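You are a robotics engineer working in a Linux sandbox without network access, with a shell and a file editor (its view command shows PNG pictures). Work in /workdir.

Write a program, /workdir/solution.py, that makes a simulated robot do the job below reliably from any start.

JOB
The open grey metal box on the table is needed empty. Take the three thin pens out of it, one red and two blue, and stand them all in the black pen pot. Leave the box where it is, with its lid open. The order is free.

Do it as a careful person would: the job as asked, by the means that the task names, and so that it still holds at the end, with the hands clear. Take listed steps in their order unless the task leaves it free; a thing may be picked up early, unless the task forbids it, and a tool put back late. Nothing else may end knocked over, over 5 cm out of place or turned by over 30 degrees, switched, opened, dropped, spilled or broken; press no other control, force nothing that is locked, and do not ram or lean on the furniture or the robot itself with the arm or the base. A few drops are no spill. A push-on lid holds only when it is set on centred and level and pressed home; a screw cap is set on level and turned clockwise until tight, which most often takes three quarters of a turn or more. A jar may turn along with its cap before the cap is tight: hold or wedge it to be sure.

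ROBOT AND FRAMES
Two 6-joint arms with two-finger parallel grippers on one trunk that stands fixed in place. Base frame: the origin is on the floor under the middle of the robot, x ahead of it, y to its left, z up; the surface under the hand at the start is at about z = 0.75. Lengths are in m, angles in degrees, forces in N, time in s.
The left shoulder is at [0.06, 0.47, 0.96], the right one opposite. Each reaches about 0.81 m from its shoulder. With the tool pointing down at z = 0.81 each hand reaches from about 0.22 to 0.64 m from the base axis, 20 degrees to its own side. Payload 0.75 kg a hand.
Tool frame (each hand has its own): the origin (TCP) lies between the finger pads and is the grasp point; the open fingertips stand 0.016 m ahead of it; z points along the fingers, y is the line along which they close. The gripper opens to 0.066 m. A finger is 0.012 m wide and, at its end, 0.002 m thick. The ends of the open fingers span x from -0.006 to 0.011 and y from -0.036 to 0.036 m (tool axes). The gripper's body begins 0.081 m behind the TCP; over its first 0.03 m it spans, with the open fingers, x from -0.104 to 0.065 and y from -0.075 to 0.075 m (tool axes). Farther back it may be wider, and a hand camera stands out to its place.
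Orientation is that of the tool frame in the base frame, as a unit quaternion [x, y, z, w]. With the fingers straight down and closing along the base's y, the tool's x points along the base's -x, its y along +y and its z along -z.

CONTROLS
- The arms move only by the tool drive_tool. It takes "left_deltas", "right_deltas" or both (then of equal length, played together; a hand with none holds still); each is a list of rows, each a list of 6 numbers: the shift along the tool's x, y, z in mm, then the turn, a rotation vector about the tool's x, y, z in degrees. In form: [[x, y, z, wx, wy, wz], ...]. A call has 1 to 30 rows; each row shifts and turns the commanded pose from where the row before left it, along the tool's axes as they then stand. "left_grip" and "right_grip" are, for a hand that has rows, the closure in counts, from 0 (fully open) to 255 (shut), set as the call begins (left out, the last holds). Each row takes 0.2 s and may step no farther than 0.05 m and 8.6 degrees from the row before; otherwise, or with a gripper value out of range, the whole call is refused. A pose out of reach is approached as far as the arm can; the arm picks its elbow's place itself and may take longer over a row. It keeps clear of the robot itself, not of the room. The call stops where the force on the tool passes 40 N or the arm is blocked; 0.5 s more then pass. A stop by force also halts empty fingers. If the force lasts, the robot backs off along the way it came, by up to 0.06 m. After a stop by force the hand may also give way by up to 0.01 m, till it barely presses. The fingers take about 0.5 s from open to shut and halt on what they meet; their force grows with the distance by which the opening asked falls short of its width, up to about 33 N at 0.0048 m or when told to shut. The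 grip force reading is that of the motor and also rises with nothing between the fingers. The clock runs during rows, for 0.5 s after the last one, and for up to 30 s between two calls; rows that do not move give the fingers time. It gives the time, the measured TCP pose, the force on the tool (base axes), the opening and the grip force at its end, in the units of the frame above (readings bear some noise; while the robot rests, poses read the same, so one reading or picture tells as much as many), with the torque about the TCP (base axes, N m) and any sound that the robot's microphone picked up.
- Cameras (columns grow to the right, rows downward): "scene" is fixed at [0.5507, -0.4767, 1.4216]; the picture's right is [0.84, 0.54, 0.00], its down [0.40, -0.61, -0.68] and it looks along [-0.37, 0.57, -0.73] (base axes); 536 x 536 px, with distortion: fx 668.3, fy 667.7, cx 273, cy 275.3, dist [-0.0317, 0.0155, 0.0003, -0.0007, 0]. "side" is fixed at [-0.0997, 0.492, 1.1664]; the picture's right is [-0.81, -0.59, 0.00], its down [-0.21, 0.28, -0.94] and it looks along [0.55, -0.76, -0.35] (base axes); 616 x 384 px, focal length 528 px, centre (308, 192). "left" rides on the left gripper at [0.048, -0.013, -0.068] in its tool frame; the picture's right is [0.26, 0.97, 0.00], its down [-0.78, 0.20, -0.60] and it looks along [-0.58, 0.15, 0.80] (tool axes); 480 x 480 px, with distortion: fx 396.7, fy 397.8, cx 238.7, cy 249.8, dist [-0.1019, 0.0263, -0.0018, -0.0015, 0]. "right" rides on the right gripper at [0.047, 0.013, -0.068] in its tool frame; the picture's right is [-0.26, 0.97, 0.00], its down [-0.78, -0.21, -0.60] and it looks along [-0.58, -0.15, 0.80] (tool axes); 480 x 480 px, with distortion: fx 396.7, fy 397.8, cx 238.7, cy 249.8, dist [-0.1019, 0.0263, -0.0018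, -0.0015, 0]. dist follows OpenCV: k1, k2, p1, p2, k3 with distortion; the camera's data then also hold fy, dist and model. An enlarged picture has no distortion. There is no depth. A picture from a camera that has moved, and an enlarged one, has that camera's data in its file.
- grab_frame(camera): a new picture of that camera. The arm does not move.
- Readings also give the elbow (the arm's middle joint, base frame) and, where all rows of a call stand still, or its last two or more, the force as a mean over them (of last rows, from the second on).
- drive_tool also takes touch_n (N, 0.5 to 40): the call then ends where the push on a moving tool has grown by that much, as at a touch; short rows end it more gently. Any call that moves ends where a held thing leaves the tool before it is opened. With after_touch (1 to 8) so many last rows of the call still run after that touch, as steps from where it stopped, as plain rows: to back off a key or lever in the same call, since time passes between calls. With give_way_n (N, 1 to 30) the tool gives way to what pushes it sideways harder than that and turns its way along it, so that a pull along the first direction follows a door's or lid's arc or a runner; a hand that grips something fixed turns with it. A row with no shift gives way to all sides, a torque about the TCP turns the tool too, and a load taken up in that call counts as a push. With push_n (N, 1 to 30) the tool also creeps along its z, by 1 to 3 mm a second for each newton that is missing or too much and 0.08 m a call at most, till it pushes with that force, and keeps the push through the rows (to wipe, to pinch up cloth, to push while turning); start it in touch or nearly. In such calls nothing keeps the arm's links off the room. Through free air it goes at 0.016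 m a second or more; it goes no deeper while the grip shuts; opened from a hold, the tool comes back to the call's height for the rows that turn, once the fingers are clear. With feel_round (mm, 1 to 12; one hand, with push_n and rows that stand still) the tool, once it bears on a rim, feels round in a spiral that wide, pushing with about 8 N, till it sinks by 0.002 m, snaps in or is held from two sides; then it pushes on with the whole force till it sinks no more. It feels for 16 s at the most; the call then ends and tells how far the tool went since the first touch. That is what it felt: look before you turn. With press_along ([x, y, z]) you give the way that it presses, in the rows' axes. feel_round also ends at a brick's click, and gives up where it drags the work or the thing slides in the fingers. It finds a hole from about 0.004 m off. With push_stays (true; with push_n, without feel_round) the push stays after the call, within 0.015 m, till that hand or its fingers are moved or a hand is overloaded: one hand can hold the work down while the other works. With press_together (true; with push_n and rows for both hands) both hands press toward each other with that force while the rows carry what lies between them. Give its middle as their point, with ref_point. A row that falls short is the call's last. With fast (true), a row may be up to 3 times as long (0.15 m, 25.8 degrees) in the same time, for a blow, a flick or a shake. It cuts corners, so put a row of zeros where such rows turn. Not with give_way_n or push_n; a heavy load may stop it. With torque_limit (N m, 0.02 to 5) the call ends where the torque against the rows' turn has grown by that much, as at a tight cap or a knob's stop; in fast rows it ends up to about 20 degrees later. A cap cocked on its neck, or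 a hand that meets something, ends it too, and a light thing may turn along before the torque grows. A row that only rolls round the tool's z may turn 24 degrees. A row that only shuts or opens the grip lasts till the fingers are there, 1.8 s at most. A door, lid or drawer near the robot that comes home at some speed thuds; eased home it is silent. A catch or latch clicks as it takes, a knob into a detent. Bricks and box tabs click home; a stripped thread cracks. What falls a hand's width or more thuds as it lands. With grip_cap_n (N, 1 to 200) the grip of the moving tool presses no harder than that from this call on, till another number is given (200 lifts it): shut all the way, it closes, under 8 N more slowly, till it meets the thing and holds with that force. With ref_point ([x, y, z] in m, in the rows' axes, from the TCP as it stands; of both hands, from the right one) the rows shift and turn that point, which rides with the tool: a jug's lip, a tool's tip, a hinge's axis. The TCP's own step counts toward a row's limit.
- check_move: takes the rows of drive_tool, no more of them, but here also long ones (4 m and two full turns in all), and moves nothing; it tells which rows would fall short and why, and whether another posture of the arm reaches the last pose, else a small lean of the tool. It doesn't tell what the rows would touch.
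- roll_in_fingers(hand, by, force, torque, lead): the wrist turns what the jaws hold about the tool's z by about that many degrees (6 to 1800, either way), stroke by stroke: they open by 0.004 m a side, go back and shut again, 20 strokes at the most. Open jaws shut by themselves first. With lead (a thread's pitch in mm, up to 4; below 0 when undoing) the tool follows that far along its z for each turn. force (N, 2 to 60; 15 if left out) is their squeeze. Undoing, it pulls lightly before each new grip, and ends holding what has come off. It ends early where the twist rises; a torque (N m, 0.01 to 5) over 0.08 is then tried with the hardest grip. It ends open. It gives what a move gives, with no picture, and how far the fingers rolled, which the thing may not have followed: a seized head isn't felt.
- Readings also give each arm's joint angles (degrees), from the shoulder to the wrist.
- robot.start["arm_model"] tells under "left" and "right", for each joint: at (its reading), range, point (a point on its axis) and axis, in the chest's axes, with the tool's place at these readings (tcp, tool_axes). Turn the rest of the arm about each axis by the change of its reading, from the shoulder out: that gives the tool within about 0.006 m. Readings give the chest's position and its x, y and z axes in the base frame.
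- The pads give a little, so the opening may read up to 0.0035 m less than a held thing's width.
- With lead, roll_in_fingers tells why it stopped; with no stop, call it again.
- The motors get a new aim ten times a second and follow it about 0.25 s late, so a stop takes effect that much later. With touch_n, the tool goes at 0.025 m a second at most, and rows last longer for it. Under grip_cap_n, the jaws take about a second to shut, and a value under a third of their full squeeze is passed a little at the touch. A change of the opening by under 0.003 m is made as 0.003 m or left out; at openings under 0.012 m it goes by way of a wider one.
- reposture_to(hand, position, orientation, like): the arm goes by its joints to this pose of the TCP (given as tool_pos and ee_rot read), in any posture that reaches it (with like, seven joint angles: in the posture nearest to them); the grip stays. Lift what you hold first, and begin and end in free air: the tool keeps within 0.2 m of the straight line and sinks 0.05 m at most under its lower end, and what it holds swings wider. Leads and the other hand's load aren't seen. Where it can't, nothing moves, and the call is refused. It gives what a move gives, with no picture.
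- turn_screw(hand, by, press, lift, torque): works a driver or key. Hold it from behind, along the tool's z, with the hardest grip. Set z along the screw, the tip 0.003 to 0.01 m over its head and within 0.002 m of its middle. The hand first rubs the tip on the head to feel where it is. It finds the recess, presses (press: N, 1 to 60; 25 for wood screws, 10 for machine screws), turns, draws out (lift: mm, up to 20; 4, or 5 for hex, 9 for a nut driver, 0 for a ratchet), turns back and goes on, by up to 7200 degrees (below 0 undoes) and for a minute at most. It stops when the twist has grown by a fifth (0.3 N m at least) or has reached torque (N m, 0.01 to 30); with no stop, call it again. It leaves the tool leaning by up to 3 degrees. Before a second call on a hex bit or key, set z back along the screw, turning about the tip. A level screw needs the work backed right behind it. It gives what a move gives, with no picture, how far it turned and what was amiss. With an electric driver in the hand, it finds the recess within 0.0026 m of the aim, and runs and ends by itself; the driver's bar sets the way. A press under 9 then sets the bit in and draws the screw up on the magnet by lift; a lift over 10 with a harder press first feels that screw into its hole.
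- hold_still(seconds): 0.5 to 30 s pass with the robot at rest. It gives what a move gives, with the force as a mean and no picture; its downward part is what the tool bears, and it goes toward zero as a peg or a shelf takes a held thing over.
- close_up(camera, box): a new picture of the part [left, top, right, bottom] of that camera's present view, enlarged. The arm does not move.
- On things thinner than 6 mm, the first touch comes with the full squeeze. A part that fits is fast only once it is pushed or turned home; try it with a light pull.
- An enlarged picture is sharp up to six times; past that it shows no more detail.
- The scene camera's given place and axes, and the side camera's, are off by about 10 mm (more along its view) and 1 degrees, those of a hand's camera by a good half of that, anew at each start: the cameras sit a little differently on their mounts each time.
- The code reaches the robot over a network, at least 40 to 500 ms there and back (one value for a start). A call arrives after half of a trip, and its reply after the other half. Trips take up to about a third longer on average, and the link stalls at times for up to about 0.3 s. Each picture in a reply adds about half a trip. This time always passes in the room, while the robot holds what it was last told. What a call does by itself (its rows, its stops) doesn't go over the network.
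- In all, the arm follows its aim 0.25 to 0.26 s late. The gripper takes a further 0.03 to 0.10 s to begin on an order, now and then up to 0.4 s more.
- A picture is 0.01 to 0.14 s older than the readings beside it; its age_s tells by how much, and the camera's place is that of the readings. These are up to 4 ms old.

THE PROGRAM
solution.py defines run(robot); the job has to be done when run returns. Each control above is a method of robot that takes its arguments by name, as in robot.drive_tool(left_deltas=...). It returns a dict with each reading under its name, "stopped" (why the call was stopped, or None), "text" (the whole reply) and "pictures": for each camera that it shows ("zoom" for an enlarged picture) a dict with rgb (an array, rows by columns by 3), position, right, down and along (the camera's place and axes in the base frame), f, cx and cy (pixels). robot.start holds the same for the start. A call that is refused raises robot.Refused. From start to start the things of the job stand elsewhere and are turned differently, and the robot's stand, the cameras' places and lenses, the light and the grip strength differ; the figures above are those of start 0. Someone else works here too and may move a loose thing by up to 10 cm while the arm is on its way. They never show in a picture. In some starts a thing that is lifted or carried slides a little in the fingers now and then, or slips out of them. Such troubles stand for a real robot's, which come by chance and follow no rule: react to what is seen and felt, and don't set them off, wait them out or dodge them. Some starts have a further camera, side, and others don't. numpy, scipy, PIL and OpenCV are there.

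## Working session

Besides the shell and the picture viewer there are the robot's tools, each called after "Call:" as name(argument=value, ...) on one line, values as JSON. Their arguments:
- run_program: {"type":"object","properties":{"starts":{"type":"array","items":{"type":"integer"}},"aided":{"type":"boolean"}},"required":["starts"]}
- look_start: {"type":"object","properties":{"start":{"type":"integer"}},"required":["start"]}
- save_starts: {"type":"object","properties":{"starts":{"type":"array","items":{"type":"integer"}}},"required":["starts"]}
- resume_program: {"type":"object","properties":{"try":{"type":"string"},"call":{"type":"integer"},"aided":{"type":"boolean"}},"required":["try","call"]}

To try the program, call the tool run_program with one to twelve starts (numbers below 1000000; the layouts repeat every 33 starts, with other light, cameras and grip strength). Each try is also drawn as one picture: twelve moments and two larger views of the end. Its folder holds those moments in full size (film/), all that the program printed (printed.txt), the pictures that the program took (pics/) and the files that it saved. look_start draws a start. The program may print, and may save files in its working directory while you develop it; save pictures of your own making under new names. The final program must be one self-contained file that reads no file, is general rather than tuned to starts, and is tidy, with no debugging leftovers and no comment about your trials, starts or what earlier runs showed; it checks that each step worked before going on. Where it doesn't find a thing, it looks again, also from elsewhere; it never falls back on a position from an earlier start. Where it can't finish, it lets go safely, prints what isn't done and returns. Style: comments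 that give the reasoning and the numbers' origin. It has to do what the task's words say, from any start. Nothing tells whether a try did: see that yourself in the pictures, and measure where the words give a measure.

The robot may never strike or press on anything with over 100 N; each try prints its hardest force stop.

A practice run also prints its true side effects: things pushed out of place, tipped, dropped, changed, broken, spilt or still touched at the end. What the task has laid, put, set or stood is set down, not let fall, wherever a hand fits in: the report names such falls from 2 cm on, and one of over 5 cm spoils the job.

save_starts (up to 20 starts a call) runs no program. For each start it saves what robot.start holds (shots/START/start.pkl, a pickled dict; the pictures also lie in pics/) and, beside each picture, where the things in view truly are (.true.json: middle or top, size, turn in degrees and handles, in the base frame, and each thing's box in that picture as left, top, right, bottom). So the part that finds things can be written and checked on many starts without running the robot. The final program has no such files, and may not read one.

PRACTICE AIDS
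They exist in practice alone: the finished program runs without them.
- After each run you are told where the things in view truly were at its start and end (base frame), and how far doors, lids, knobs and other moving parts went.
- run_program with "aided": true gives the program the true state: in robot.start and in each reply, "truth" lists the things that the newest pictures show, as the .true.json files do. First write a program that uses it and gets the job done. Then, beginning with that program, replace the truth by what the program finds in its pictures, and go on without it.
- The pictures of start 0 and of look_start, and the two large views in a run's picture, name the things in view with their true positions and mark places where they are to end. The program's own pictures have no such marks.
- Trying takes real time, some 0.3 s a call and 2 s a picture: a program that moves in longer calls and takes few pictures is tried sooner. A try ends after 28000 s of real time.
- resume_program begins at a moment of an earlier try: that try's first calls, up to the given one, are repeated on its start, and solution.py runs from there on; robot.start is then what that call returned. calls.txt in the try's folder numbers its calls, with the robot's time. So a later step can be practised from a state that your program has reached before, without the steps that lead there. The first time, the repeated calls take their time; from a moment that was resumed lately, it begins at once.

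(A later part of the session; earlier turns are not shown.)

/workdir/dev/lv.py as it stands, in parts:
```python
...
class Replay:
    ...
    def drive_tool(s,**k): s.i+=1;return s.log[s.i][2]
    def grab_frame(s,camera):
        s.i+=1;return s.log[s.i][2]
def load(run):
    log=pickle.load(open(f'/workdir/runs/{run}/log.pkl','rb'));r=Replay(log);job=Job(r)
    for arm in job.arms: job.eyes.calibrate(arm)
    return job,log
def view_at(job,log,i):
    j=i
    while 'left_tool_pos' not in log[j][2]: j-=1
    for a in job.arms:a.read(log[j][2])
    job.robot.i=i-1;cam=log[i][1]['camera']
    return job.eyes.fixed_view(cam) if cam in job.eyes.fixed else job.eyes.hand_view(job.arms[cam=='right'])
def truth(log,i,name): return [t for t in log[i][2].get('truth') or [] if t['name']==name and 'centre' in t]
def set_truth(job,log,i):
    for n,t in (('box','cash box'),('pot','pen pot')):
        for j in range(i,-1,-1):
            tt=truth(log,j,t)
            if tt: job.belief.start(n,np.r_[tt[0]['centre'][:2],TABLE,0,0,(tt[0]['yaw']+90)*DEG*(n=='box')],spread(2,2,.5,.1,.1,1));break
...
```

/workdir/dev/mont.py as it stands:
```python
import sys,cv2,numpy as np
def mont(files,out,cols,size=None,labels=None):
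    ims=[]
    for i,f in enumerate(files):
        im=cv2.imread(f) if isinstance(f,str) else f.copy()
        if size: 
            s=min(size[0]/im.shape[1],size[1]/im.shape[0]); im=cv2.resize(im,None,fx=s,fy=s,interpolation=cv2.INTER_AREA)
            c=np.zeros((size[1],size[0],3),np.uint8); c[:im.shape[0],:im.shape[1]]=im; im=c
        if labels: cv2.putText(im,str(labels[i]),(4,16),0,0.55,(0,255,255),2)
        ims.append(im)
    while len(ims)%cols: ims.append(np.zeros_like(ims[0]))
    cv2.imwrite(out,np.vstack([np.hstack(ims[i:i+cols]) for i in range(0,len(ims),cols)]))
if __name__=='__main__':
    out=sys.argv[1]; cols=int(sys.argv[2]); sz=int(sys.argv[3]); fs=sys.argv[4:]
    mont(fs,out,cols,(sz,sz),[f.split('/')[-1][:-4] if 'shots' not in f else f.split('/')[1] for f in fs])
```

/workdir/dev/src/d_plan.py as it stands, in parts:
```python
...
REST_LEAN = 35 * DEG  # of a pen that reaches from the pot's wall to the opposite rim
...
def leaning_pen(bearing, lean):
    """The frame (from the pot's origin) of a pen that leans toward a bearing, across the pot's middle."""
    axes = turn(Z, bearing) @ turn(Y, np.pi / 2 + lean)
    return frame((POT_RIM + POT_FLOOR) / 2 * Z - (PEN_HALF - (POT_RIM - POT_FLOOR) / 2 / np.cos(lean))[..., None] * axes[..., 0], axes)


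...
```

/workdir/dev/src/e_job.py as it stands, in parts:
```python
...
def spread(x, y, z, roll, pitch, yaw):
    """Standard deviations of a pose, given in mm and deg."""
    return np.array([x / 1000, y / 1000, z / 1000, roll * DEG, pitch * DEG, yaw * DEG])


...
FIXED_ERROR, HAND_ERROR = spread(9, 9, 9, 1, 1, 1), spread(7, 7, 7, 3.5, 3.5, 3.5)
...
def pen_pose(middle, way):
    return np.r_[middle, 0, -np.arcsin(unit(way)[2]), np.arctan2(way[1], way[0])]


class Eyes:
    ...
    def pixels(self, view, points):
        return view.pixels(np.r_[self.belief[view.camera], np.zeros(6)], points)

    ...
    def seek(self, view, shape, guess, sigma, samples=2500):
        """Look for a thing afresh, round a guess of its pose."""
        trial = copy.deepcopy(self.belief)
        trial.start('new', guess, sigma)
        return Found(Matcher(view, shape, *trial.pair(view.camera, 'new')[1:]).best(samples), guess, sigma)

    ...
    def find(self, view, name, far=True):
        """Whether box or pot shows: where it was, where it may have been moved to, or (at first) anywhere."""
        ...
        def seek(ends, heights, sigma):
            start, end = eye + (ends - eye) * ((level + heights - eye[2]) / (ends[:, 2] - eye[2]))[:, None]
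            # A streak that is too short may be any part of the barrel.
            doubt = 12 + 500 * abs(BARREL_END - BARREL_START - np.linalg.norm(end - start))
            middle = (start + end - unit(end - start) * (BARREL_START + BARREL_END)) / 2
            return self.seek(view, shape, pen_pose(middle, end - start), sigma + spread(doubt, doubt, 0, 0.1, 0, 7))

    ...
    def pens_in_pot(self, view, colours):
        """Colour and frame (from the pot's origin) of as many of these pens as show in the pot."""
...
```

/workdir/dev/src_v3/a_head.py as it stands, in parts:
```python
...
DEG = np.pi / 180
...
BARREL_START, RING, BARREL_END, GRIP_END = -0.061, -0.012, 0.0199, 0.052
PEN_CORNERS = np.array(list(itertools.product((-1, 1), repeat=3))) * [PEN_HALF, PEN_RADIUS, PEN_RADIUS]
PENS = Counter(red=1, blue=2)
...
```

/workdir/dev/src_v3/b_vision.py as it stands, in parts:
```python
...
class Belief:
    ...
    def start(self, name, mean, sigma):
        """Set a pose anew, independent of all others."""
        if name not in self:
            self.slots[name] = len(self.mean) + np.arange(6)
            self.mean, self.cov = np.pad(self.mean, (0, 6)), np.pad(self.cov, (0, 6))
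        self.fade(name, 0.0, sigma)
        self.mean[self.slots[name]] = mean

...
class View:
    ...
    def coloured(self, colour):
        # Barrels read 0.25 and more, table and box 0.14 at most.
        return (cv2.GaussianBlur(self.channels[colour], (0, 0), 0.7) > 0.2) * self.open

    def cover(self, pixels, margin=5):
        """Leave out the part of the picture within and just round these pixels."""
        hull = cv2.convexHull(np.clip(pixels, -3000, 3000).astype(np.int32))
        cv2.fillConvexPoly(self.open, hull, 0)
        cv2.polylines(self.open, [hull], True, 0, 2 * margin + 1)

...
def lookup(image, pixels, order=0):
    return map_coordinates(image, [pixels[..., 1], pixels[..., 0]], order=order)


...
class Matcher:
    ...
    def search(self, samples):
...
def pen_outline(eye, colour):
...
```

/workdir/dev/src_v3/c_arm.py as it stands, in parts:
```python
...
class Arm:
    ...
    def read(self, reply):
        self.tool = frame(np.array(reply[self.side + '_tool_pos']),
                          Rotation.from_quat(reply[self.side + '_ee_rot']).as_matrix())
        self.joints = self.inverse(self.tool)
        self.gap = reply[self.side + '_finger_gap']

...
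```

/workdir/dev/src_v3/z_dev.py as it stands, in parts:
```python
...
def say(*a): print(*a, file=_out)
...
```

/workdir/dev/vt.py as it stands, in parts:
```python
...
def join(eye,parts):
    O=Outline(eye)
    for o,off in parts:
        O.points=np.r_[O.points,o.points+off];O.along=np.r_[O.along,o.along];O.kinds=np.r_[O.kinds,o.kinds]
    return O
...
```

```bash
cd /workdir && awk '/^\[8[0-9]/{f=1} /^\[12[0-9]/{f=0} f' runs/017_start6/say.txt | grep -v "fit@" | cut -c1-230 | head -50
```

```text
[81 t=181] put_away 
   truth [('pen', [0.478, -0.225, 0.814], 172.0, 63), ('pen', [0.494, 0.047, 0.829], 0.0, 19), ('pen', [0.496, 0.1, 0.759], 0.0, 0), ('box', [0.498, 0.05, 0.776], -90.0, 0), ('pot', [0.471, -0.235, 0.799], 134.0, 0)]
   plan_stand [-219.    14.1    4.3  -18.4   -7.2] cost 0.56
[82 t=181] stand 
   STOPPED stopped in row 19 (right hand): the held thing left the tool; the commanded pose is now the measured one
   go@83 right n39 p [452.8 -91.3 910.9] err [-20.5 149.7 -97.2] dq [  2.8  12.6 -15.9  31.4 -16.1  77.4] q [ 53  34  73 -28  65   0] lead [0. 0. 0. 0. 0. 0.] F [-1.4, -2.8, -0.4] gap 0.0
[83] TROUBLE the right arm was stopped: stopped in row 19 (right hand): the held thing left the tool; the commanded pose is now the measured one
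[83 t=187] recover 
   gap@84 right 0.024 -> 0.0239
   go@85 right n8 p [ 452.7  -90.4 1026.3] err [-0.1  0.9  6.3] dq [-0.  -0.2 -0.9  0.3  0.5 -1.2] q [ 53  30  57 -25  82  -9] lead [ 0.  -1.4 -0.  -0.  -0.1  0. ] F [-0.6, -1.7, -7.8] gap 0.0239
[85 t=192] survey 
   go@86 right n17 p [ 269.7 -409.3 1160.5] err [-3.5 -4.2  5. ] dq [-2.4 -1.6  0.4  1.6 -0.3 -1.7] q [  6 -35 104  11  93 -29] lead [ 2.2 -0.  -0.3 -1.6  0.3  1.7] F [8.6, 3.4, 8.7] gap 0.0239
   gap@87 right 0.066 -> 0.066
   truth [('pen', [0.478, -0.225, 0.814], 172.0, 63), ('pen', [0.451, -0.007, 0.758], 63.0, 36), ('pen', [0.496, 0.1, 0.759], 0.0, 0)]
   PENS [('red 0', 'red', array([450.5,  -7.8, 759. ,  -0. ,   0. ,  62. ])), ('blue 0', 'blue', array([498.3,  99.3, 759.1,  -0. ,  -0. ,  -0.2]))]
   plan_pick left red 0 True [-15.5  41.   -9.9] cost 0.65
   plan_pick left blue 0 True [ -2.9 -54.6  -5.5] cost 0.24
   plan_pick right red 0 True [24.5 43.2  7.5] cost 1.25
   CHOSE left blue 0 blue [498.3  99.3 759.1  -0.   -0.   -0.2] [ -2.9 -54.6  -5.5]
[88 t=199] pick 
   gap@89 left 0.032 -> 0.031
   go@91 left n34 p [456.2 111.1 900.2] err [ 0.4 -1.9  0.5] dq [-0.2 -0.2  0.3  0.1 -0.8 -0.1] q [-40  38  63  -6  77 -38] lead [ 0.2  0.7 -1.5  0.4  0.3  0.1] F [-16.1, 14.0, -0.8] gap 0.031
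   truth [('pen', [0.478, -0.225, 0.814], 172.0, 63), ('pen', [0.451, -0.007, 0.758], 63.0, 36), ('pen', [0.496, 0.1, 0.759], 0.0, 0), ('box', [0.498, 0.05, 0.776], -90.0, 0), ('pot', [0.471, -0.235, 0.799], 134.0, 0)]
   go@93 left n5 p [442.5 107.7 819.5] err [-6.2  1.5 -7.3] dq [-0.3  0.4  0.7 -0.2  0.3  0.1] q [-42  43  70  -4  66 -41] lead [-0.   0.3  0.1  0.7 -0.3 -0.6] F [2.6, -1.0, 4.5] gap 0.031
   truth [('pen', [0.478, -0.225, 0.814], 172.0, 63), ('pen', [0.451, -0.007, 0.758], 63.0, 36), ('pen', [0.496, 0.1, 0.759], 0.0, 0), ('box', [0.498, 0.05, 0.776], -90.0, 0), ('pot', [0.471, -0.235, 0.799], 134.0, 0)]
   go@95 left n3 p [449.9  97.3 789.3] err [ 3.5 -4.2  4.1] dq [-0.2 -0.1 -0.8  0.4 -0.3 -0.4] q [-43  47  69  -4  61 -41] lead [ 0.2  0.3 -0.7  0.3  0.   0.4] F [-13.4, 13.5, 2.8] gap 0.031
   go@96 left n2 p [445.4  99.4 769.5] err [-0.1 -0.4  2.2] dq [ 0.  -0.4  0.3 -0.2 -0.2  0.1] q [-42  49  70  -4  59 -40] lead [ 0.2  0.3  0.1 -0.  -0.   0. ] F [-6.1, 6.3, 8.2] gap 0.031
   go@97 left n1 p [449.   96.7 769.7] err [ 3.5 -3.1  4.2] dq [-0.  -0.2 -0.5  0.1 -0.3  0.1] q [-43  49  69  -4  59 -40] lead [ 0.2  0.3 -1.5  0.7 -0.   0. ] F [-10.2, 9.3, 4.2] gap 0.031
   gap@98 left 0.018 -> 0.0189
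   go@99 left n1 p [448.3  96.7 768.9] err [ 2.8 -3.1  3.3] dq [-0.  -0.2 -0.3 -0.1 -0.5  0. ] q [-43  49  70  -4  59 -40] lead [ 0.2  0.3  0.1 -0.   0.   0. ] F [8.4, -6.7, 5.0] gap 0.0186
   gap@100 left 0 -> 0.0115
   go@101 left n6 p [449.   97.2 849.6] err [ 3.5 -2.6  2.3] dq [-0.   0.3 -1.   0.1  0.  -0.2] q [-43  42  66  -4  69 -41] lead [ 0.2 -2.1 -0.5  0.5 -0.  -0.4] F [-1.9, 1.6, -8.5] gap 0.0115
[101 t=234] put_away 
   truth [('pen', [0.478, -0.225, 0.814], 172.0, 63), ('pen', [0.451, -0.007, 0.758], 63.0, 36), ('pen', [0.497, 0.099, 0.84], 0.0, 1), ('box', [0.498, 0.05, 0.776], -90.0, 0), ('pot', [0.471, -0.235, 0.799], 134.0, 0)]
   plan_stand [125.9   4.2  13.4 -25.8   2.9] cost 110.23
[102 t=234] lay_down 
   go@103 left n27 p [363.1  14.9 848.2] err [-1.1  1.7 -0.5] dq [-0.2 -0.1  0.4  0.7  0.1 -0.8] q [ -58   41   68    4   64 -141] lead [ 0.2  0.5 -0.9 -0.  -0.1  0.2] F [-9.1, 16.8, 1.7] gap 0.0115
   go@104 left n5 p [361.8  13.  786.8] err [-1.1 -0.2 -0.5] dq [-0.   0.   0.  -0.3  0.1  0.1] q [ -58   47   70    5   57 -142] lead [ 0.   0.4  0.1  0.3 -0.2 -0.1] F [2.8, -3.4, 4.5] gap 0.0115
   go@105 left n2 p [361.9  11.9 770.7] err [-1.  -1.3 -0.6] dq [-0.1  0.1 -0.1 -0.1 -0.1 -0.1] q [ -58   48   71    6   55 -143] lead [ 0.   0.4  0.1  0.  -0.2 -0. ] F [3.6, -4.6, 4.5] gap 0.0115
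   go@106 left n1 p [361.8  12.  765.1] err [-1.1 -1.2  0.8] dq [-0.2 -0.1 -0.1 -0.1  0.  -0.1] q [ -58   49   71    6   54 -143] lead [ 0.   0.4  0.1  0.  -0.2 -0. ] F [1.2, -1.1, 6.8] gap 0.0115
   go@107 left n1 p [362.6  11.1 765.2] err [-0.3 -2.1  7.9] dq [-0.2 -0.9  0.1  0.2  0.3 -0.2] q [ -58   49   71    6   54 -143] lead [ 0.   0.4  0.1  0.  -0.2 -0. ] F [-2.6, 3.6, 14.7] gap 0.0115
   go@108 left n2 p [363.1  10.3 765.2] err [ 0.2 -2.9 14.9] dq [-0.2 -1.6  0.1  0.   0.8 -0.1] q [ -58   49   71    6   53 -143] lead [ 0.   0.4  0.1  0.  -0.2 -0. ] F [-6.8, 12.1, 22.2] gap 0.0115
   STOPPED stopped in row 3 (left hand): the force on the tool passed its limit at 40 N (the readings are from after the stop); the commanded pose is now the measured one
   go@109 left n2 p [363.1   9.9 765.4] err [ 0.2 -3.3 20.1] dq [-0.2 -2.1 -0.  -0.   1.4 -0. ] q [ -58   49   71    6   53 -143] lead [0. 0. 0. 0. 0. 0.] F [-6.3, 7.7, 1.8] gap 0.0115
[109] TROUBLE the left arm was stopped: stopped in row 3 (left hand): the force on the tool passed its limit at 40 N (the readings are from after the stop); the commanded pose is now the measured one
[109 t=250] recover 
   go@110 left n11 p [362.9  10.1 921.9] err [-0.2  0.2  6.5] dq [-0.1 -0.8  0.3  0.4 -0.1 -0.4] q [ -58   37   62    5   74 -141] lead [ 0.1 -1.3 -0.7 -0.4  0.1  0.4] F [-1.1, 0.6, -9.4] gap 0.0115
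[110 t=253] put_away 
   truth [('pen', [0.478, -0.225, 0.814], 172.0, 63), ('pen', [0.451, -0.007, 0.758], 63.0, 36), ('pen', [0.372, 0.062, 0.911], 82.0, 2), ('box', [0.498, 0.05, 0.776], -90.0, 0), ('pot', [0.471, -0.235, 0.799], 134.0, 0)]
   plan_stand [132.2   5.   18.5 -25.3  13. ] cost 109.85
```

```bash
cd /workdir && cat dev/t8.py; sed -n 12,60p dev/lv.py; for r in 27 29; do awk '/fit@/{n=$1} /INPOT/{print FILENAME, n, $2,$3,$4}' runs/017_start$r/say.txt; done
```

```text
# pens in pot, always asking for all three
exec(open('/workdir/dev/lv.py').read())
import re
ims=[];lab=[]
for run in sys.argv[1:]:
    job,log=load(run)
    txt=open(f'/workdir/runs/{run}/say.txt').read().split('\n')
    for k,l in enumerate(txt):
        if 'INPOT' in l:
            i=int(re.search(r'fit@(\d+)',txt[k-1]).group(1))
            set_truth(job,log,i);v=view_at(job,log,i);job.belief.start(v.camera,0,HAND_ERROR)
            ok=job.eyes.find(v,'pot')
            im=np.clip(v.rgb[...,::-1]*1.5,0,255).astype(np.uint8).copy()
            out=[];old=best_of
            def best_of(f,_o=old):
                r=_o(f);out.append(r.match);return r
            pens=job.eyes.pens_in_pot(v,PENS.elements());best_of=old
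            for m in out: draw(v,lambda e,_:pen_outline(e,'red'),m.mean,im)
            n=sum(t['foot_top_z'][1]>0.85 for t in truth(log,i,'pen'))
            print(run,i,ok,n,[c[0] for c,_ in pens],[(float(round(m.score,1)),float(round(m.share,2))) for m in out],'' if n==len(pens) else '<<<<')
            ims.append(im);lab.append(f'{run[4:]}:{i}')
mont(ims,'/tmp/m.png',4,(380,380),lab)
        s.i+=1;return s.log[s.i][2]
def load(run):
    log=pickle.load(open(f'/workdir/runs/{run}/log.pkl','rb'));r=Replay(log);job=Job(r)
    for arm in job.arms: job.eyes.calibrate(arm)
    return job,log
def view_at(job,log,i):
    j=i
    while 'left_tool_pos' not in log[j][2]: j-=1
    for a in job.arms:a.read(log[j][2])
    job.robot.i=i-1;cam=log[i][1]['camera']
    return job.eyes.fixed_view(cam) if cam in job.eyes.fixed else job.eyes.hand_view(job.arms[cam=='right'])
def truth(log,i,name): return [t for t in log[i][2].get('truth') or [] if t['name']==name and 'centre' in t]
def set_truth(job,log,i):
    for n,t in (('box','cash box'),('pot','pen pot')):
        for j in range(i,-1,-1):
            tt=truth(log,j,t)
            if tt: job.belief.start(n,np.r_[tt[0]['centre'][:2],TABLE,0,0,(tt[0]['yaw']+90)*DEG*(n=='box')],spread(2,2,.5,.1,.1,1));break
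def draw(v,shape,state,im=None,col=(0,255,0)):
    if im is None:
        im=np.clip(v.rgb[...,::-1]*1.5,0,255).astype(np.uint8).copy();im[v.open==0]//=2
    o=shape(to_local(state[6:],v.true_pose(state[:6])[0]),state[6:])
    for u in v.pixels(state,o.points):
        if np.abs(u).max()<2000:cv2.circle(im,tuple(int(x) for x in np.round(u*8)),6,col,-1,cv2.LINE_AA,3)
    return im
runs/017_start27/say.txt fit@50 1 of 1
runs/017_start27/say.txt fit@83 2 of 2
runs/017_start27/say.txt fit@116 2 of 3
runs/017_start27/say.txt fit@129 2 of 3
runs/017_start27/say.txt fit@144 1 of 3
runs/017_start27/say.txt fit@146 2 of 3
runs/017_start27/say.txt fit@158 0 of 3
runs/017_start29/say.txt fit@48 1 of 1
runs/017_start29/say.txt fit@80 2 of 2
runs/017_start29/say.txt fit@128 2 of 3
runs/017_start29/say.txt fit@140 2 of 3
runs/017_start29/say.txt fit@155 0 of 3
runs/017_start29/say.txt fit@167 2 of 3
```

```bash
cd /workdir && python dev/t8.py 017_start27 017_start29 017_start30 017_start22
```

```text
017_start27 50 True 1 ['r'] [(16.0, 0.79)] 
017_start27 83 True 2 ['r', 'b'] [(15.8, 0.79), (14.6, 0.76)] 
017_start27 116 True 3 ['r', 'b'] [(15.9, 0.79), (5.6, 0.49)] <<<<
017_start27 129 True 3 ['r', 'b'] [(11.7, 0.68), (6.1, 0.52)] <<<<
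017_start27 144 True 3 ['r'] [(10.9, 0.63)] <<<<
017_start27 146 True 3 ['r', 'b'] [(11.8, 0.69), (13.2, 0.78)] <<<<
017_start27 158 True 3 [] [] <<<<
017_start29 48 True 1 ['b'] [(13.0, 0.69)] 
017_start29 80 True 2 ['r', 'b'] [(10.9, 0.68), (14.6, 0.8)] 
017_start29 128 True 3 ['b', 'b'] [(14.2, 0.76), (12.8, 0.76)] <<<<
017_start29 140 True 3 ['b', 'b'] [(12.3, 0.68), (5.9, 0.5)] <<<<
017_start29 155 True 3 [] [] <<<<
017_start29 167 True 3 ['b', 'b'] [(11.7, 0.69), (10.3, 0.66)] <<<<
017_start30 49 True 1 ['b'] [(15.8, 0.77)] 
017_start30 86 True 2 ['r', 'b'] [(14.0, 0.74), (10.5, 0.7)] 
017_start30 177 True 3 ['r', 'b', 'b'] [(12.9, 0.69), (5.2, 0.53), (7.2, 0.75)] 
017_start22 49 True 1 ['b'] [(16.0, 0.79)] 
017_start22 80 True 2 ['r', 'b'] [(8.2, 0.66), (13.3, 0.71)] 
017_start22 111 True 3 ['r', 'b', 'b'] [(12.0, 0.72), (10.9, 0.66), (6.6, 0.61)] 
```

View /tmp/m.png

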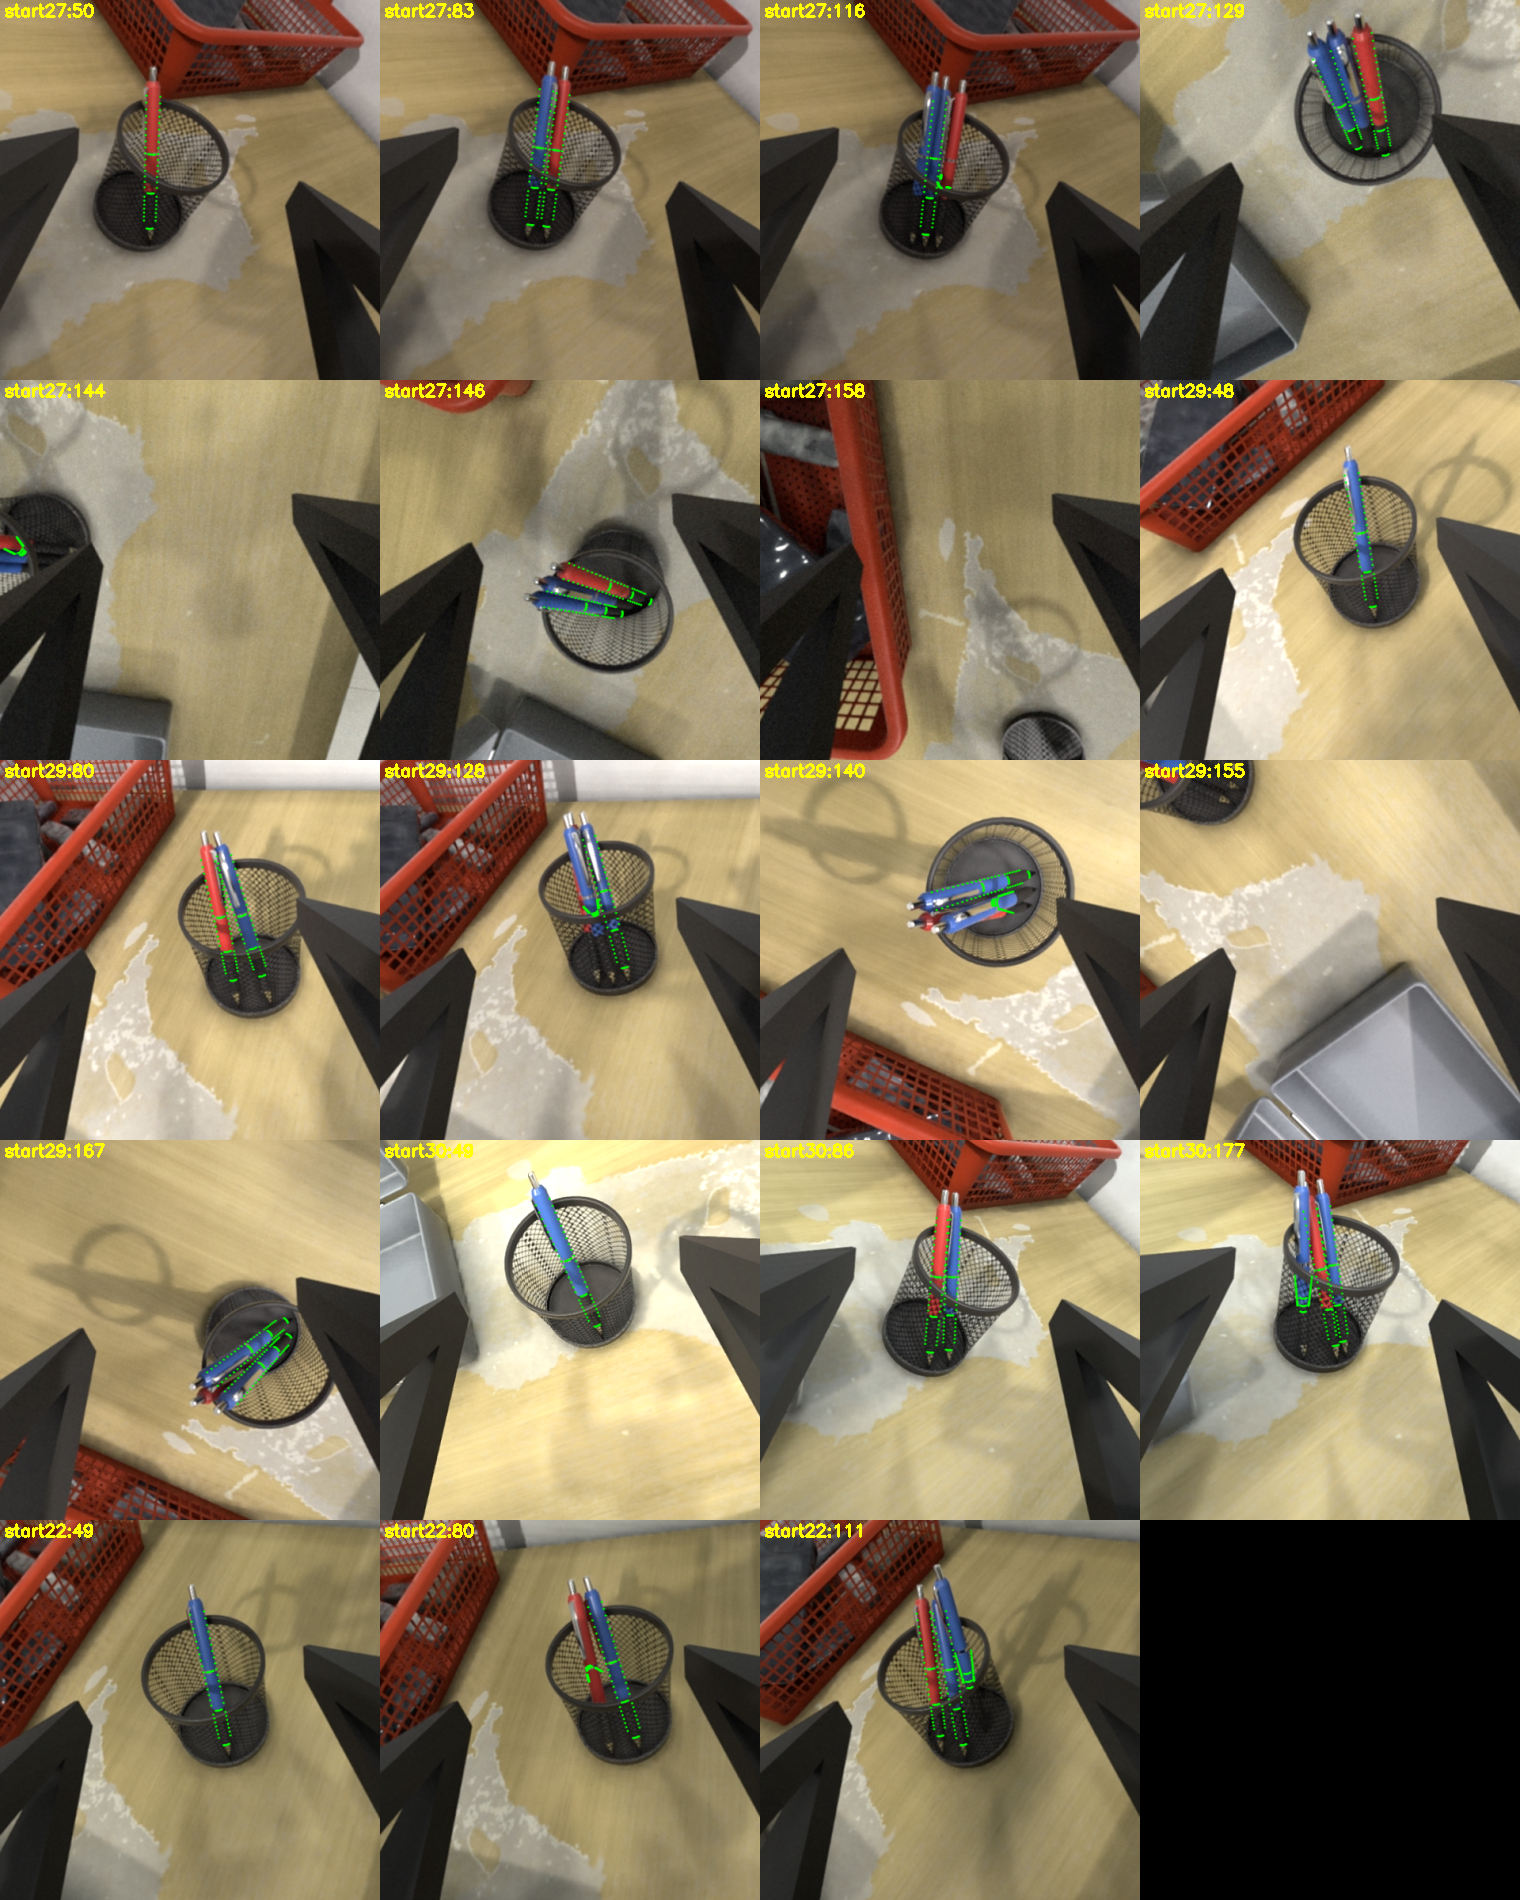

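```bash
cd /workdir && cat > dev/t12.py <<'EOF'
exec(open('/workdir/dev/lv.py').read())
for arg in sys.argv[1:]:
    run,calls=arg.split(':')
    job,log=load(run)
    for i in map(int,calls.split(',')):
        set_truth(job,log,i);view=view_at(job,log,i);job.belief.start(view.camera,0,HAND_ERROR)
        ok=job.eyes.find(view,'pot');self=job.eyes
        pot=self.belief['pot'][:3]
        poses = leaning_pen(np.arange(8) * 45 * DEG, np.array([[REST_LEAN], [8 * DEG]])).reshape(-1, 4, 4)
        barrel = np.array([x * X + 0.003 * out for x in np.linspace(BARREL_START, RING, 8) for out in (Y, Z, -Y, -Z)])
        print(run,i,ok)
        for colour in PENS.elements():
            finds = [self.seek(view, lambda eye, _: pen_outline(eye, colour), pen_pose(pot + pose[:3, 3], pose[:3, 0]), spread(10, 10, 3, 0.1, 8, 22)) for pose in poses]
            rows=sorted([(f.match.score,lookup(view.coloured(colour), view.pixels(f.match.mean, barrel)).mean(),k) for k,f in enumerate(finds)],reverse=True)
            print('  ',colour,int(view.coloured(colour).sum()),' '.join(f'{a:.1f}/{b:.2f}/{k}' for a,b,k in rows[:7]))
            good=[r for r in rows if r[0]>4 and r[1]>0.4]
            if good: view.cover(view.pixels(finds[good[0][2]].match.mean, PEN_CORNERS), margin=0)
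EOF
python dev/t12.py 017_start27:116,129,146 017_start29:128,140,167
```

```text
017_start27 116 True
   red 25990 15.9/0.78/3 14.4/1.00/9 13.9/0.97/7 13.2/0.97/0 12.5/1.00/8 11.9/1.00/10 11.4/0.97/2
   blue 2751 5.6/0.94/0 5.0/0.56/6 3.0/0.94/7 2.7/0.56/11 2.2/0.62/2 2.2/1.00/10 1.5/0.88/8
   blue 440 4.2/0.03/0 3.6/0.00/4 3.6/0.00/7 2.0/0.41/2 1.6/0.00/3 1.1/0.03/8 1.0/0.00/9
017_start27 129 True
   red 2910 11.7/0.88/7 11.6/0.88/0 8.4/0.97/6 7.6/1.00/9 7.6/1.00/15 7.4/0.88/1 6.0/1.00/8
   blue 3788 6.1/0.94/0 5.0/0.94/7 3.0/0.88/9 2.7/0.94/1 2.4/1.00/15 0.8/1.00/8 0.5/1.00/12
   blue 1185 5.5/0.00/13 4.7/0.28/7 4.3/0.34/0 3.9/0.75/12 2.5/0.16/8 2.4/0.41/11 1.7/0.28/1
017_start27 146 True
   red 6044 11.8/0.88/7 7.8/0.88/0 7.2/0.97/6 6.5/0.94/8 6.1/0.97/15 4.2/0.88/1 1.0/0.53/13
   blue 2010 13.2/0.94/7 12.5/0.94/0 9.8/0.94/15 9.5/0.94/8 9.5/0.94/1 7.1/0.91/6 6.0/0.97/14
   blue 444 3.5/0.28/7 3.1/0.22/0 1.5/0.00/12 1.1/0.09/14 1.0/0.00/13 0.7/0.12/8 -0.0/0.00/11
017_start29 128 True
   red 28594 6.6/0.03/8 6.3/0.16/9 6.3/0.03/10 5.7/0.03/7 3.6/0.03/6 3.3/0.03/0 2.3/0.00/13
   blue 2254 14.2/0.41/6 11.3/0.66/10 10.9/0.72/7 10.3/0.66/3 9.7/0.62/11 9.6/0.75/2 8.7/0.53/15
   blue 1276 12.8/0.94/2 11.9/0.66/11 10.9/0.75/3 10.9/0.72/7 9.5/0.62/10 8.8/0.53/15 8.7/0.72/6
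017_start29 140 True
   red 17240 5.1/0.00/14 4.6/0.00/15 3.6/0.00/12 1.1/0.00/11 0.8/0.12/7 -0.7/0.00/13 -1.0/0.00/10
   blue 2620 14.0/0.28/14 12.3/0.44/7 12.3/0.25/10 10.8/0.47/6 10.1/0.31/0 9.3/0.38/15 8.4/0.16/8
   blue 1105 11.8/0.38/7 10.1/0.38/6 10.1/0.31/0 9.4/0.38/15 7.6/0.38/14 6.2/0.00/13 5.9/0.59/12
017_start29 167 True
   red 9285 4.8/0.06/6 4.3/0.19/7 3.5/0.00/5 3.4/0.31/15 3.4/0.38/14 2.2/0.19/13 1.9/0.19/0
   blue 2464 11.7/0.53/7 10.7/0.50/0 10.3/0.50/15 8.7/0.34/14 8.2/0.62/6 7.3/0.50/8 5.4/0.50/1
   blue 1414 10.3/0.50/7 8.4/0.62/6 7.3/0.62/0 7.1/0.56/14 5.4/0.47/15 2.6/0.56/8 2.5/0.66/13
```

```bash
cd /workdir && cat > dev/t13.py <<'EOF'
# pens in pot from every distant view that shows the pot while no pen is held
exec(open('/workdir/dev/lv.py').read())
import re
ims=[];lab=[]
for run in sys.argv[1:]:
    job,log=load(run)
    txt=open(f'/workdir/runs/{run}/say.txt').read().split('\n')
    for k,l in enumerate(txt):
        if l.startswith('   PENS'):
            j=k
            while 'fit@' not in txt[j]: j-=1
            i=int(re.search(r'fit@(\d+)',txt[j]).group(1))
            if i<15: continue
            set_truth(job,log,i);v=view_at(job,log,i);job.belief.start(v.camera,0,HAND_ERROR if v.camera in('left','right') else FIXED_ERROR)
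            if np.linalg.norm(v.eye-job.belief['pot'][:3])<0.4 or not job.eyes.find(v,'pot'): continue
            n=sum(t['foot_top_z'][1]>0.85 for t in truth(log,i,'pen'))
            im=np.clip(v.rgb[...,::-1]*1.5,0,255).astype(np.uint8).copy()
            c=job.eyes.pixels(v,job.belief['pot'][None,:3]+[0,0,.07])[0]
            pens=job.eyes.pens_in_pot(v,PENS.elements())
            print(run,i,v.camera,'%.2f'%np.linalg.norm(v.eye-job.belief['pot'][:3]),n,[c[0] for c,_ in pens],'' if n==len(pens) else '<<<<' if n>len(pens) else 'FALSE')
            ims.append(cv2.resize(cv2.getRectSubPix(im,(150,150),tuple(map(float,c))),(250,250)));lab.append(f'{run[9:]}:{i} {len(pens)}/{n}')
mont(ims,'/tmp/m.png',6,(250,250),lab)
EOF
python dev/t13.py 017_start27 017_start29 017_start30 017_start23 017_start26 017_start32 017_start6
```

```text
017_start27 15 scene 1.00 0 [] 
017_start27 120 scene 1.00 3 ['r', 'b'] <<<<
017_start27 121 side 0.99 3 ['r', 'b'] <<<<
017_start27 122 left 0.78 3 ['r'] <<<<
017_start27 123 right 0.62 3 ['r', 'b'] <<<<
017_start27 156 right 0.42 3 [] <<<<
017_start29 96 scene 0.79 2 ['r'] <<<<
017_start29 131 scene 0.79 3 ['r'] <<<<
017_start29 132 side 1.01 3 [] <<<<
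017_start29 133 left 0.94 3 [] <<<<
017_start29 134 right 0.46 3 ['b', 'b'] <<<<
017_start30 15 scene 1.13 0 [] 
017_start30 105 scene 1.13 2 ['r'] <<<<
017_start30 124 scene 1.13 2 ['r', 'b'] 
017_start30 143 scene 1.13 2 ['r', 'b'] 
017_start23 15 scene 0.92 0 [] 
017_start23 34 scene 0.92 0 [] 
017_start23 53 scene 0.92 0 [] 
017_start23 139 scene 0.92 2 ['r', 'b'] 
017_start26 15 scene 0.93 0 [] 
017_start26 36 scene 0.93 0 [] 
017_start26 97 scene 0.93 1 ['b'] 
017_start26 114 scene 0.93 1 ['b'] 
017_start26 162 scene 0.93 2 ['b'] <<<<
017_start32 15 scene 0.94 0 [] 
017_start32 44 scene 0.94 0 [] 
017_start32 106 scene 0.94 1 ['b', 'b'] FALSE
017_start32 123 scene 0.94 1 ['b', 'b'] FALSE
017_start32 184 scene 0.94 2 ['r', 'b'] 
017_start6 15 scene 0.96 0 [] 
017_start6 36 scene 0.96 0 [] 
017_start6 88 scene 0.96 1 ['b'] 
017_start6 125 scene 0.96 1 ['b'] 
017_start6 142 scene 0.96 1 ['b'] 
017_start6 203 scene 0.96 2 ['b'] <<<<
```

View /tmp/m.png

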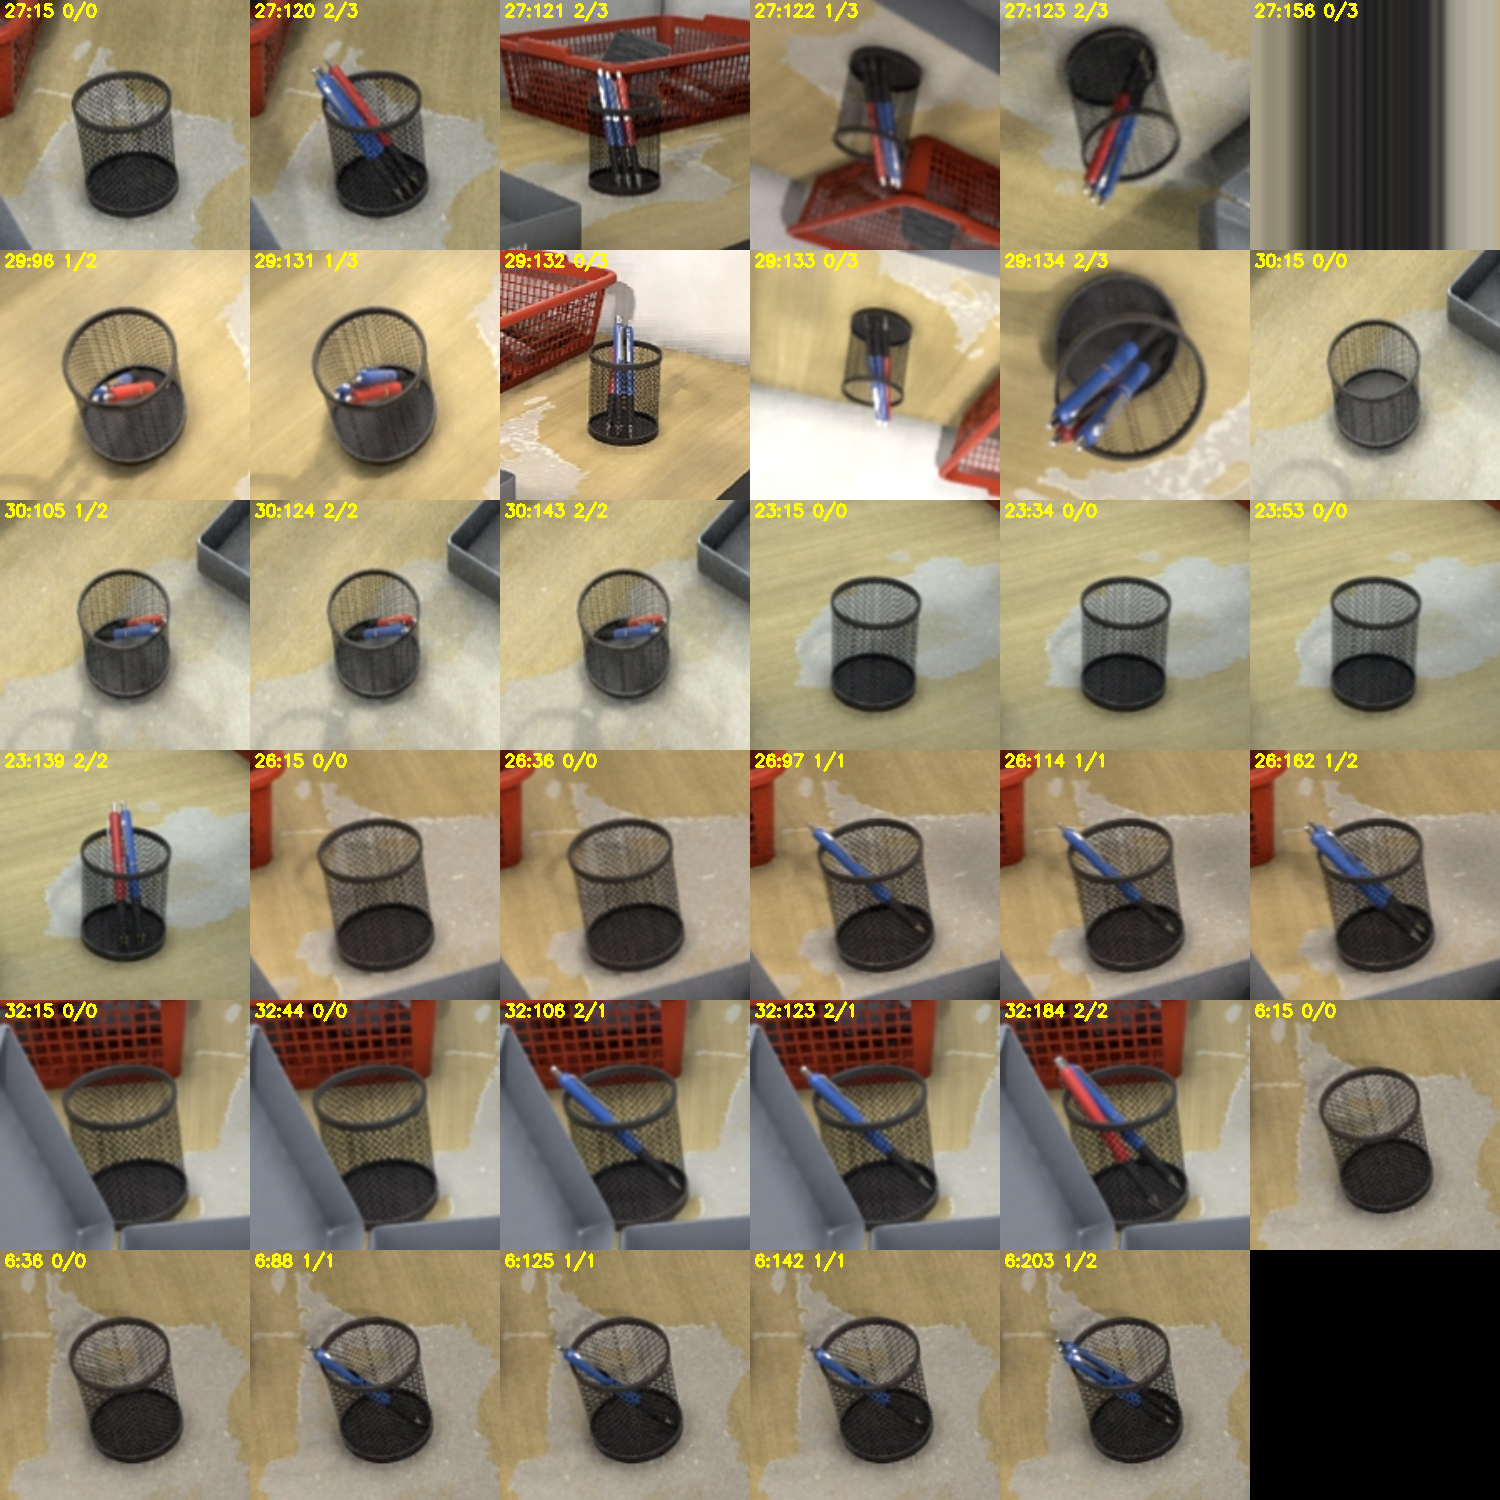

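```bash
cd /workdir && ls runs | tr '\n' ' '; cat > dev/t14.py <<'EOF'
import sys,pickle,glob,re,numpy as np
for d in sorted(sum((glob.glob(f'/workdir/runs/{p}*') for p in sys.argv[1:]),[])):
    try: log=pickle.load(open(d+'/log.pkl','rb'))
    except Exception: continue
    out=[];cur=None
    for i,(n,kw,r) in enumerate(log):
        if n!='drive_tool': continue
        side='left' if 'left_deltas' in kw else 'right'
        g=kw.get(side+'_grip');gap=r[side+'_finger_gap']
        if g==255 and gap>0.004: cur=dict(side=side,gap=gap,z=r[side+'_tool_pos'][2],t=r['clock'],i=i,F=r[side+'_finger_force'],p=np.array(r[side+'_tool_pos']),n=0);continue
        if cur and cur['side']==side:
            cur['n']+=1
            if r['stopped'] and 'left the tool' in r['stopped']:
                out.append(f"{side[0]}{cur['gap']*1e3:.1f} LOST(m{cur['n']} dz{(r[side+'_tool_pos'][2]-cur['z'])*1e3:.0f} dt{r['clock']-cur['t']:.0f})");cur=None
            elif g is not None and g<255: out.append(f"{side[0]}{cur['gap']*1e3:.1f} ok");cur=None
    print(d.split('/')[-1],' | '.join(out))
EOF
python dev/t14.py 00 01
```

```text
003_start0 004_start11 005_start6 006_start6 007_start25 007_start28 007_start37 007_start4 008_start0 009_start0 010_start0 011_start1 011_start2 011_start3 011_start4 012_start0 012_start1 012_start4 012_start6 013_start6 014_start2 014_start3 014_start4 014_start5 014_start6 014_start7 015_start10 015_start11 015_start12 015_start13 015_start6 015_start7 015_start8 015_start9 016_start14 016_start15 016_start16 016_start17 016_start18 016_start19 016_start20 016_start21 016_start26 016_start32 017_start22 017_start23 017_start24 017_start25 017_start26 017_start27 017_start28 017_start29 017_start30 017_start31 017_start32 017_start6 Traceback (most recent call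 last):
  File "/workdir/dev/t14.py", line 6, in <module>
    for i,(n,kw,r) in enumerate(log):
          ^^^^^^^^
ValueError: not enough values to unpack (expected 3, got 2)
```

```bash
cd /workdir && python dev/t14.py 009 01 2>&1 | cut -c1-220
```

```text
011_start1 
011_start2 l10.8 ok
011_start3 l9.6 ok | l10.8 ok | l11.1 ok
011_start4 
012_start0 r10.6 ok | l11.4 ok | l11.0 ok
012_start1 r8.8 ok | l11.2 ok | l11.2 ok
012_start4 r10.7 ok | r10.4 ok | l8.1 ok | r9.0 ok
012_start6 r8.7 ok | r8.4 LOST(m6 dz147 dt20) | l11.5 LOST(m1 dz49 dt2) | l9.3 ok | r11.8 LOST(m1 dz49 dt2) | r8.4 ok
014_start2 l11.5 ok | l11.5 ok | l11.5 ok
014_start3 l11.4 ok | l11.7 ok | l11.7 ok
014_start4 r11.3 ok | r10.4 ok | r9.3 ok
014_start5 l11.4 LOST(m1 dz80 dt3) | l11.1 ok | l11.4 ok | l9.1 ok
014_start6 r9.3 ok | r9.3 ok
014_start7 l11.8 ok | l11.4 ok | l12.2 ok
015_start10 l11.6 ok | l11.6 ok | l11.9 ok
015_start11 r10.8 ok | r9.4 ok | r9.0 ok
015_start12 l11.8 ok | l11.5 ok | l12.2 ok
015_start13 l8.9 ok | l11.8 ok | l9.2 ok
015_start6 r8.7 ok | r9.3 ok | l11.5 ok | r11.5 ok
015_start7 l11.0 ok | l9.1 ok | l11.4 ok
015_start8 l11.4 ok | l11.6 ok | l11.4 ok
015_start9 l11.2 LOST(m1 dz68 dt2) | l11.2 ok | l10.1 ok | l8.6 ok
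016_start14 r8.8 ok | r9.1 ok | l11.4 ok
016_start15 l11.5 LOST(m1 dz54 dt2) | l11.8 LOST(m1 dz81 dt3) | l11.5 ok | l11.5 ok | l11.5 ok
016_start16 r11.2 ok | r10.9 ok | r9.0 ok
016_start17 l11.3 ok | l11.3 ok | l11.3 ok
016_start18 l11.5 ok | l12.0 ok | l11.5 ok
016_start19 l11.5 ok | r9.0 ok | r9.0 ok
016_start20 r9.0 ok | r8.8 LOST(m1 dz72 dt2) | r10.8 LOST(m1 dz51 dt2) | r12.0 ok | r9.0 ok
016_start21 r9.1 ok | r8.8 LOST(m1 dz70 dt3) | r10.9 ok | r9.1 ok
016_start26 r9.2 ok | r9.2 ok | l8.9 ok
016_start32 l11.6 ok | r9.0 ok | l11.3 LOST(m1 dz51 dt2) | l11.7 ok | r9.0 ok | l8.6 ok | r11.8 LOST(m1 dz63 dt2) | r11.8 LOST(m1 dz56 dt2) | r11.3 ok
017_start22 r9.0 ok | r9.0 ok | r10.8 ok
017_start23 l11.7 LOST(m1 dz54 dt2) | l9.1 LOST(m1 dz77 dt3) | l11.2 ok | l9.1 ok | l12.0 LOST(m1 dz77 dt3) | l12.0 ok
017_start24 l11.2 LOST(m2 dz144 dt5) | l11.5 ok | l11.2 ok | l11.2 ok
017_start25 r11.6 ok | r10.7 ok | r9.0 ok
017_start26 r10.6 LOST(m1 dz60 dt3) | r11.6 ok | l11.2 ok | r10.2 LOST(m1 dz81 dt3) | r9.2 ok | r8.9 LOST(m1 dz72 dt3) | r9.2 ok
017_start27 l11.6 ok | l11.6 ok | l11.6 ok
017_start28 r9.5 ok | r8.9 ok | l11.6 ok
017_start29 r10.9 ok | r10.9 ok | r9.5 LOST(m1 dz51 dt2) | r9.0 ok
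017_start30 r9.1 ok | l11.2 ok | l11.2 LOST(m1 dz82 dt3) | l8.8 LOST(m1 dz68 dt3) | l9.4 LOST(m1 dz51 dt2) | l9.1 ok
017_start31 r11.3 LOST(m1 dz53 dt2) | r9.1 LOST(m1 dz68 dt3) | r11.3 ok | r9.1 ok | r9.1 ok
017_start32 l11.3 ok | r11.6 ok | l12.0 ok | r11.8 LOST(m1 dz65 dt3) | r11.4 ok | l11.8 ok | r12.1 ok
017_start6 r9.0 LOST(m1 dz54 dt2) | r10.5 ok | r9.3 LOST(m2 dz138 dt8) | l11.5 ok | r8.4 LOST(m1 dz54 dt2) | r10.9 ok | l8.1 ok | r11.8 ok
```

```bash
cd /workdir && sed -n 24,31p runs/017_start23/calls.txt | cut -c1-260; cat > solution.py <<'EOF'
import numpy as np
from scipy.spatial.transform import Rotation
def run(robot):
    r=robot.start;side='left'
    R=Rotation.from_quat(r[side+'_ee_rot']).as_matrix();z0=r[side+'_tool_pos'][2]
    for k in range(14):
        r=robot.drive_tool(**{side+'_deltas':[list(R.T@[0,0,8.0])+[0,0,0]]})
        t=robot.grab_frame(camera='scene').get('truth') or []
        print(k,'t',r['clock'],'dz %.0f'%((r[side+'_tool_pos'][2]-z0)*1e3),r[side+'_finger_gap'],r[side+'_finger_force'],(r['stopped'] or '')[-60:],[(p['centre'],p['yaw']) for p in t if p['name']=='pen' and abs(p['centre'][1]-r[side+'_tool_pos'][1])<0.03])
        if r[side+'_finger_gap']<0.003:break
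EOF
```

```text
24 71.7 s drive_tool
25 74.3 s drive_tool
26 75.4 s drive_tool
27 78.1 s drive_tool
28 80.4 s drive_tool
29 82.5 s drive_tool
30 85.9 s drive_tool
31 93.0 s drive_tool
```

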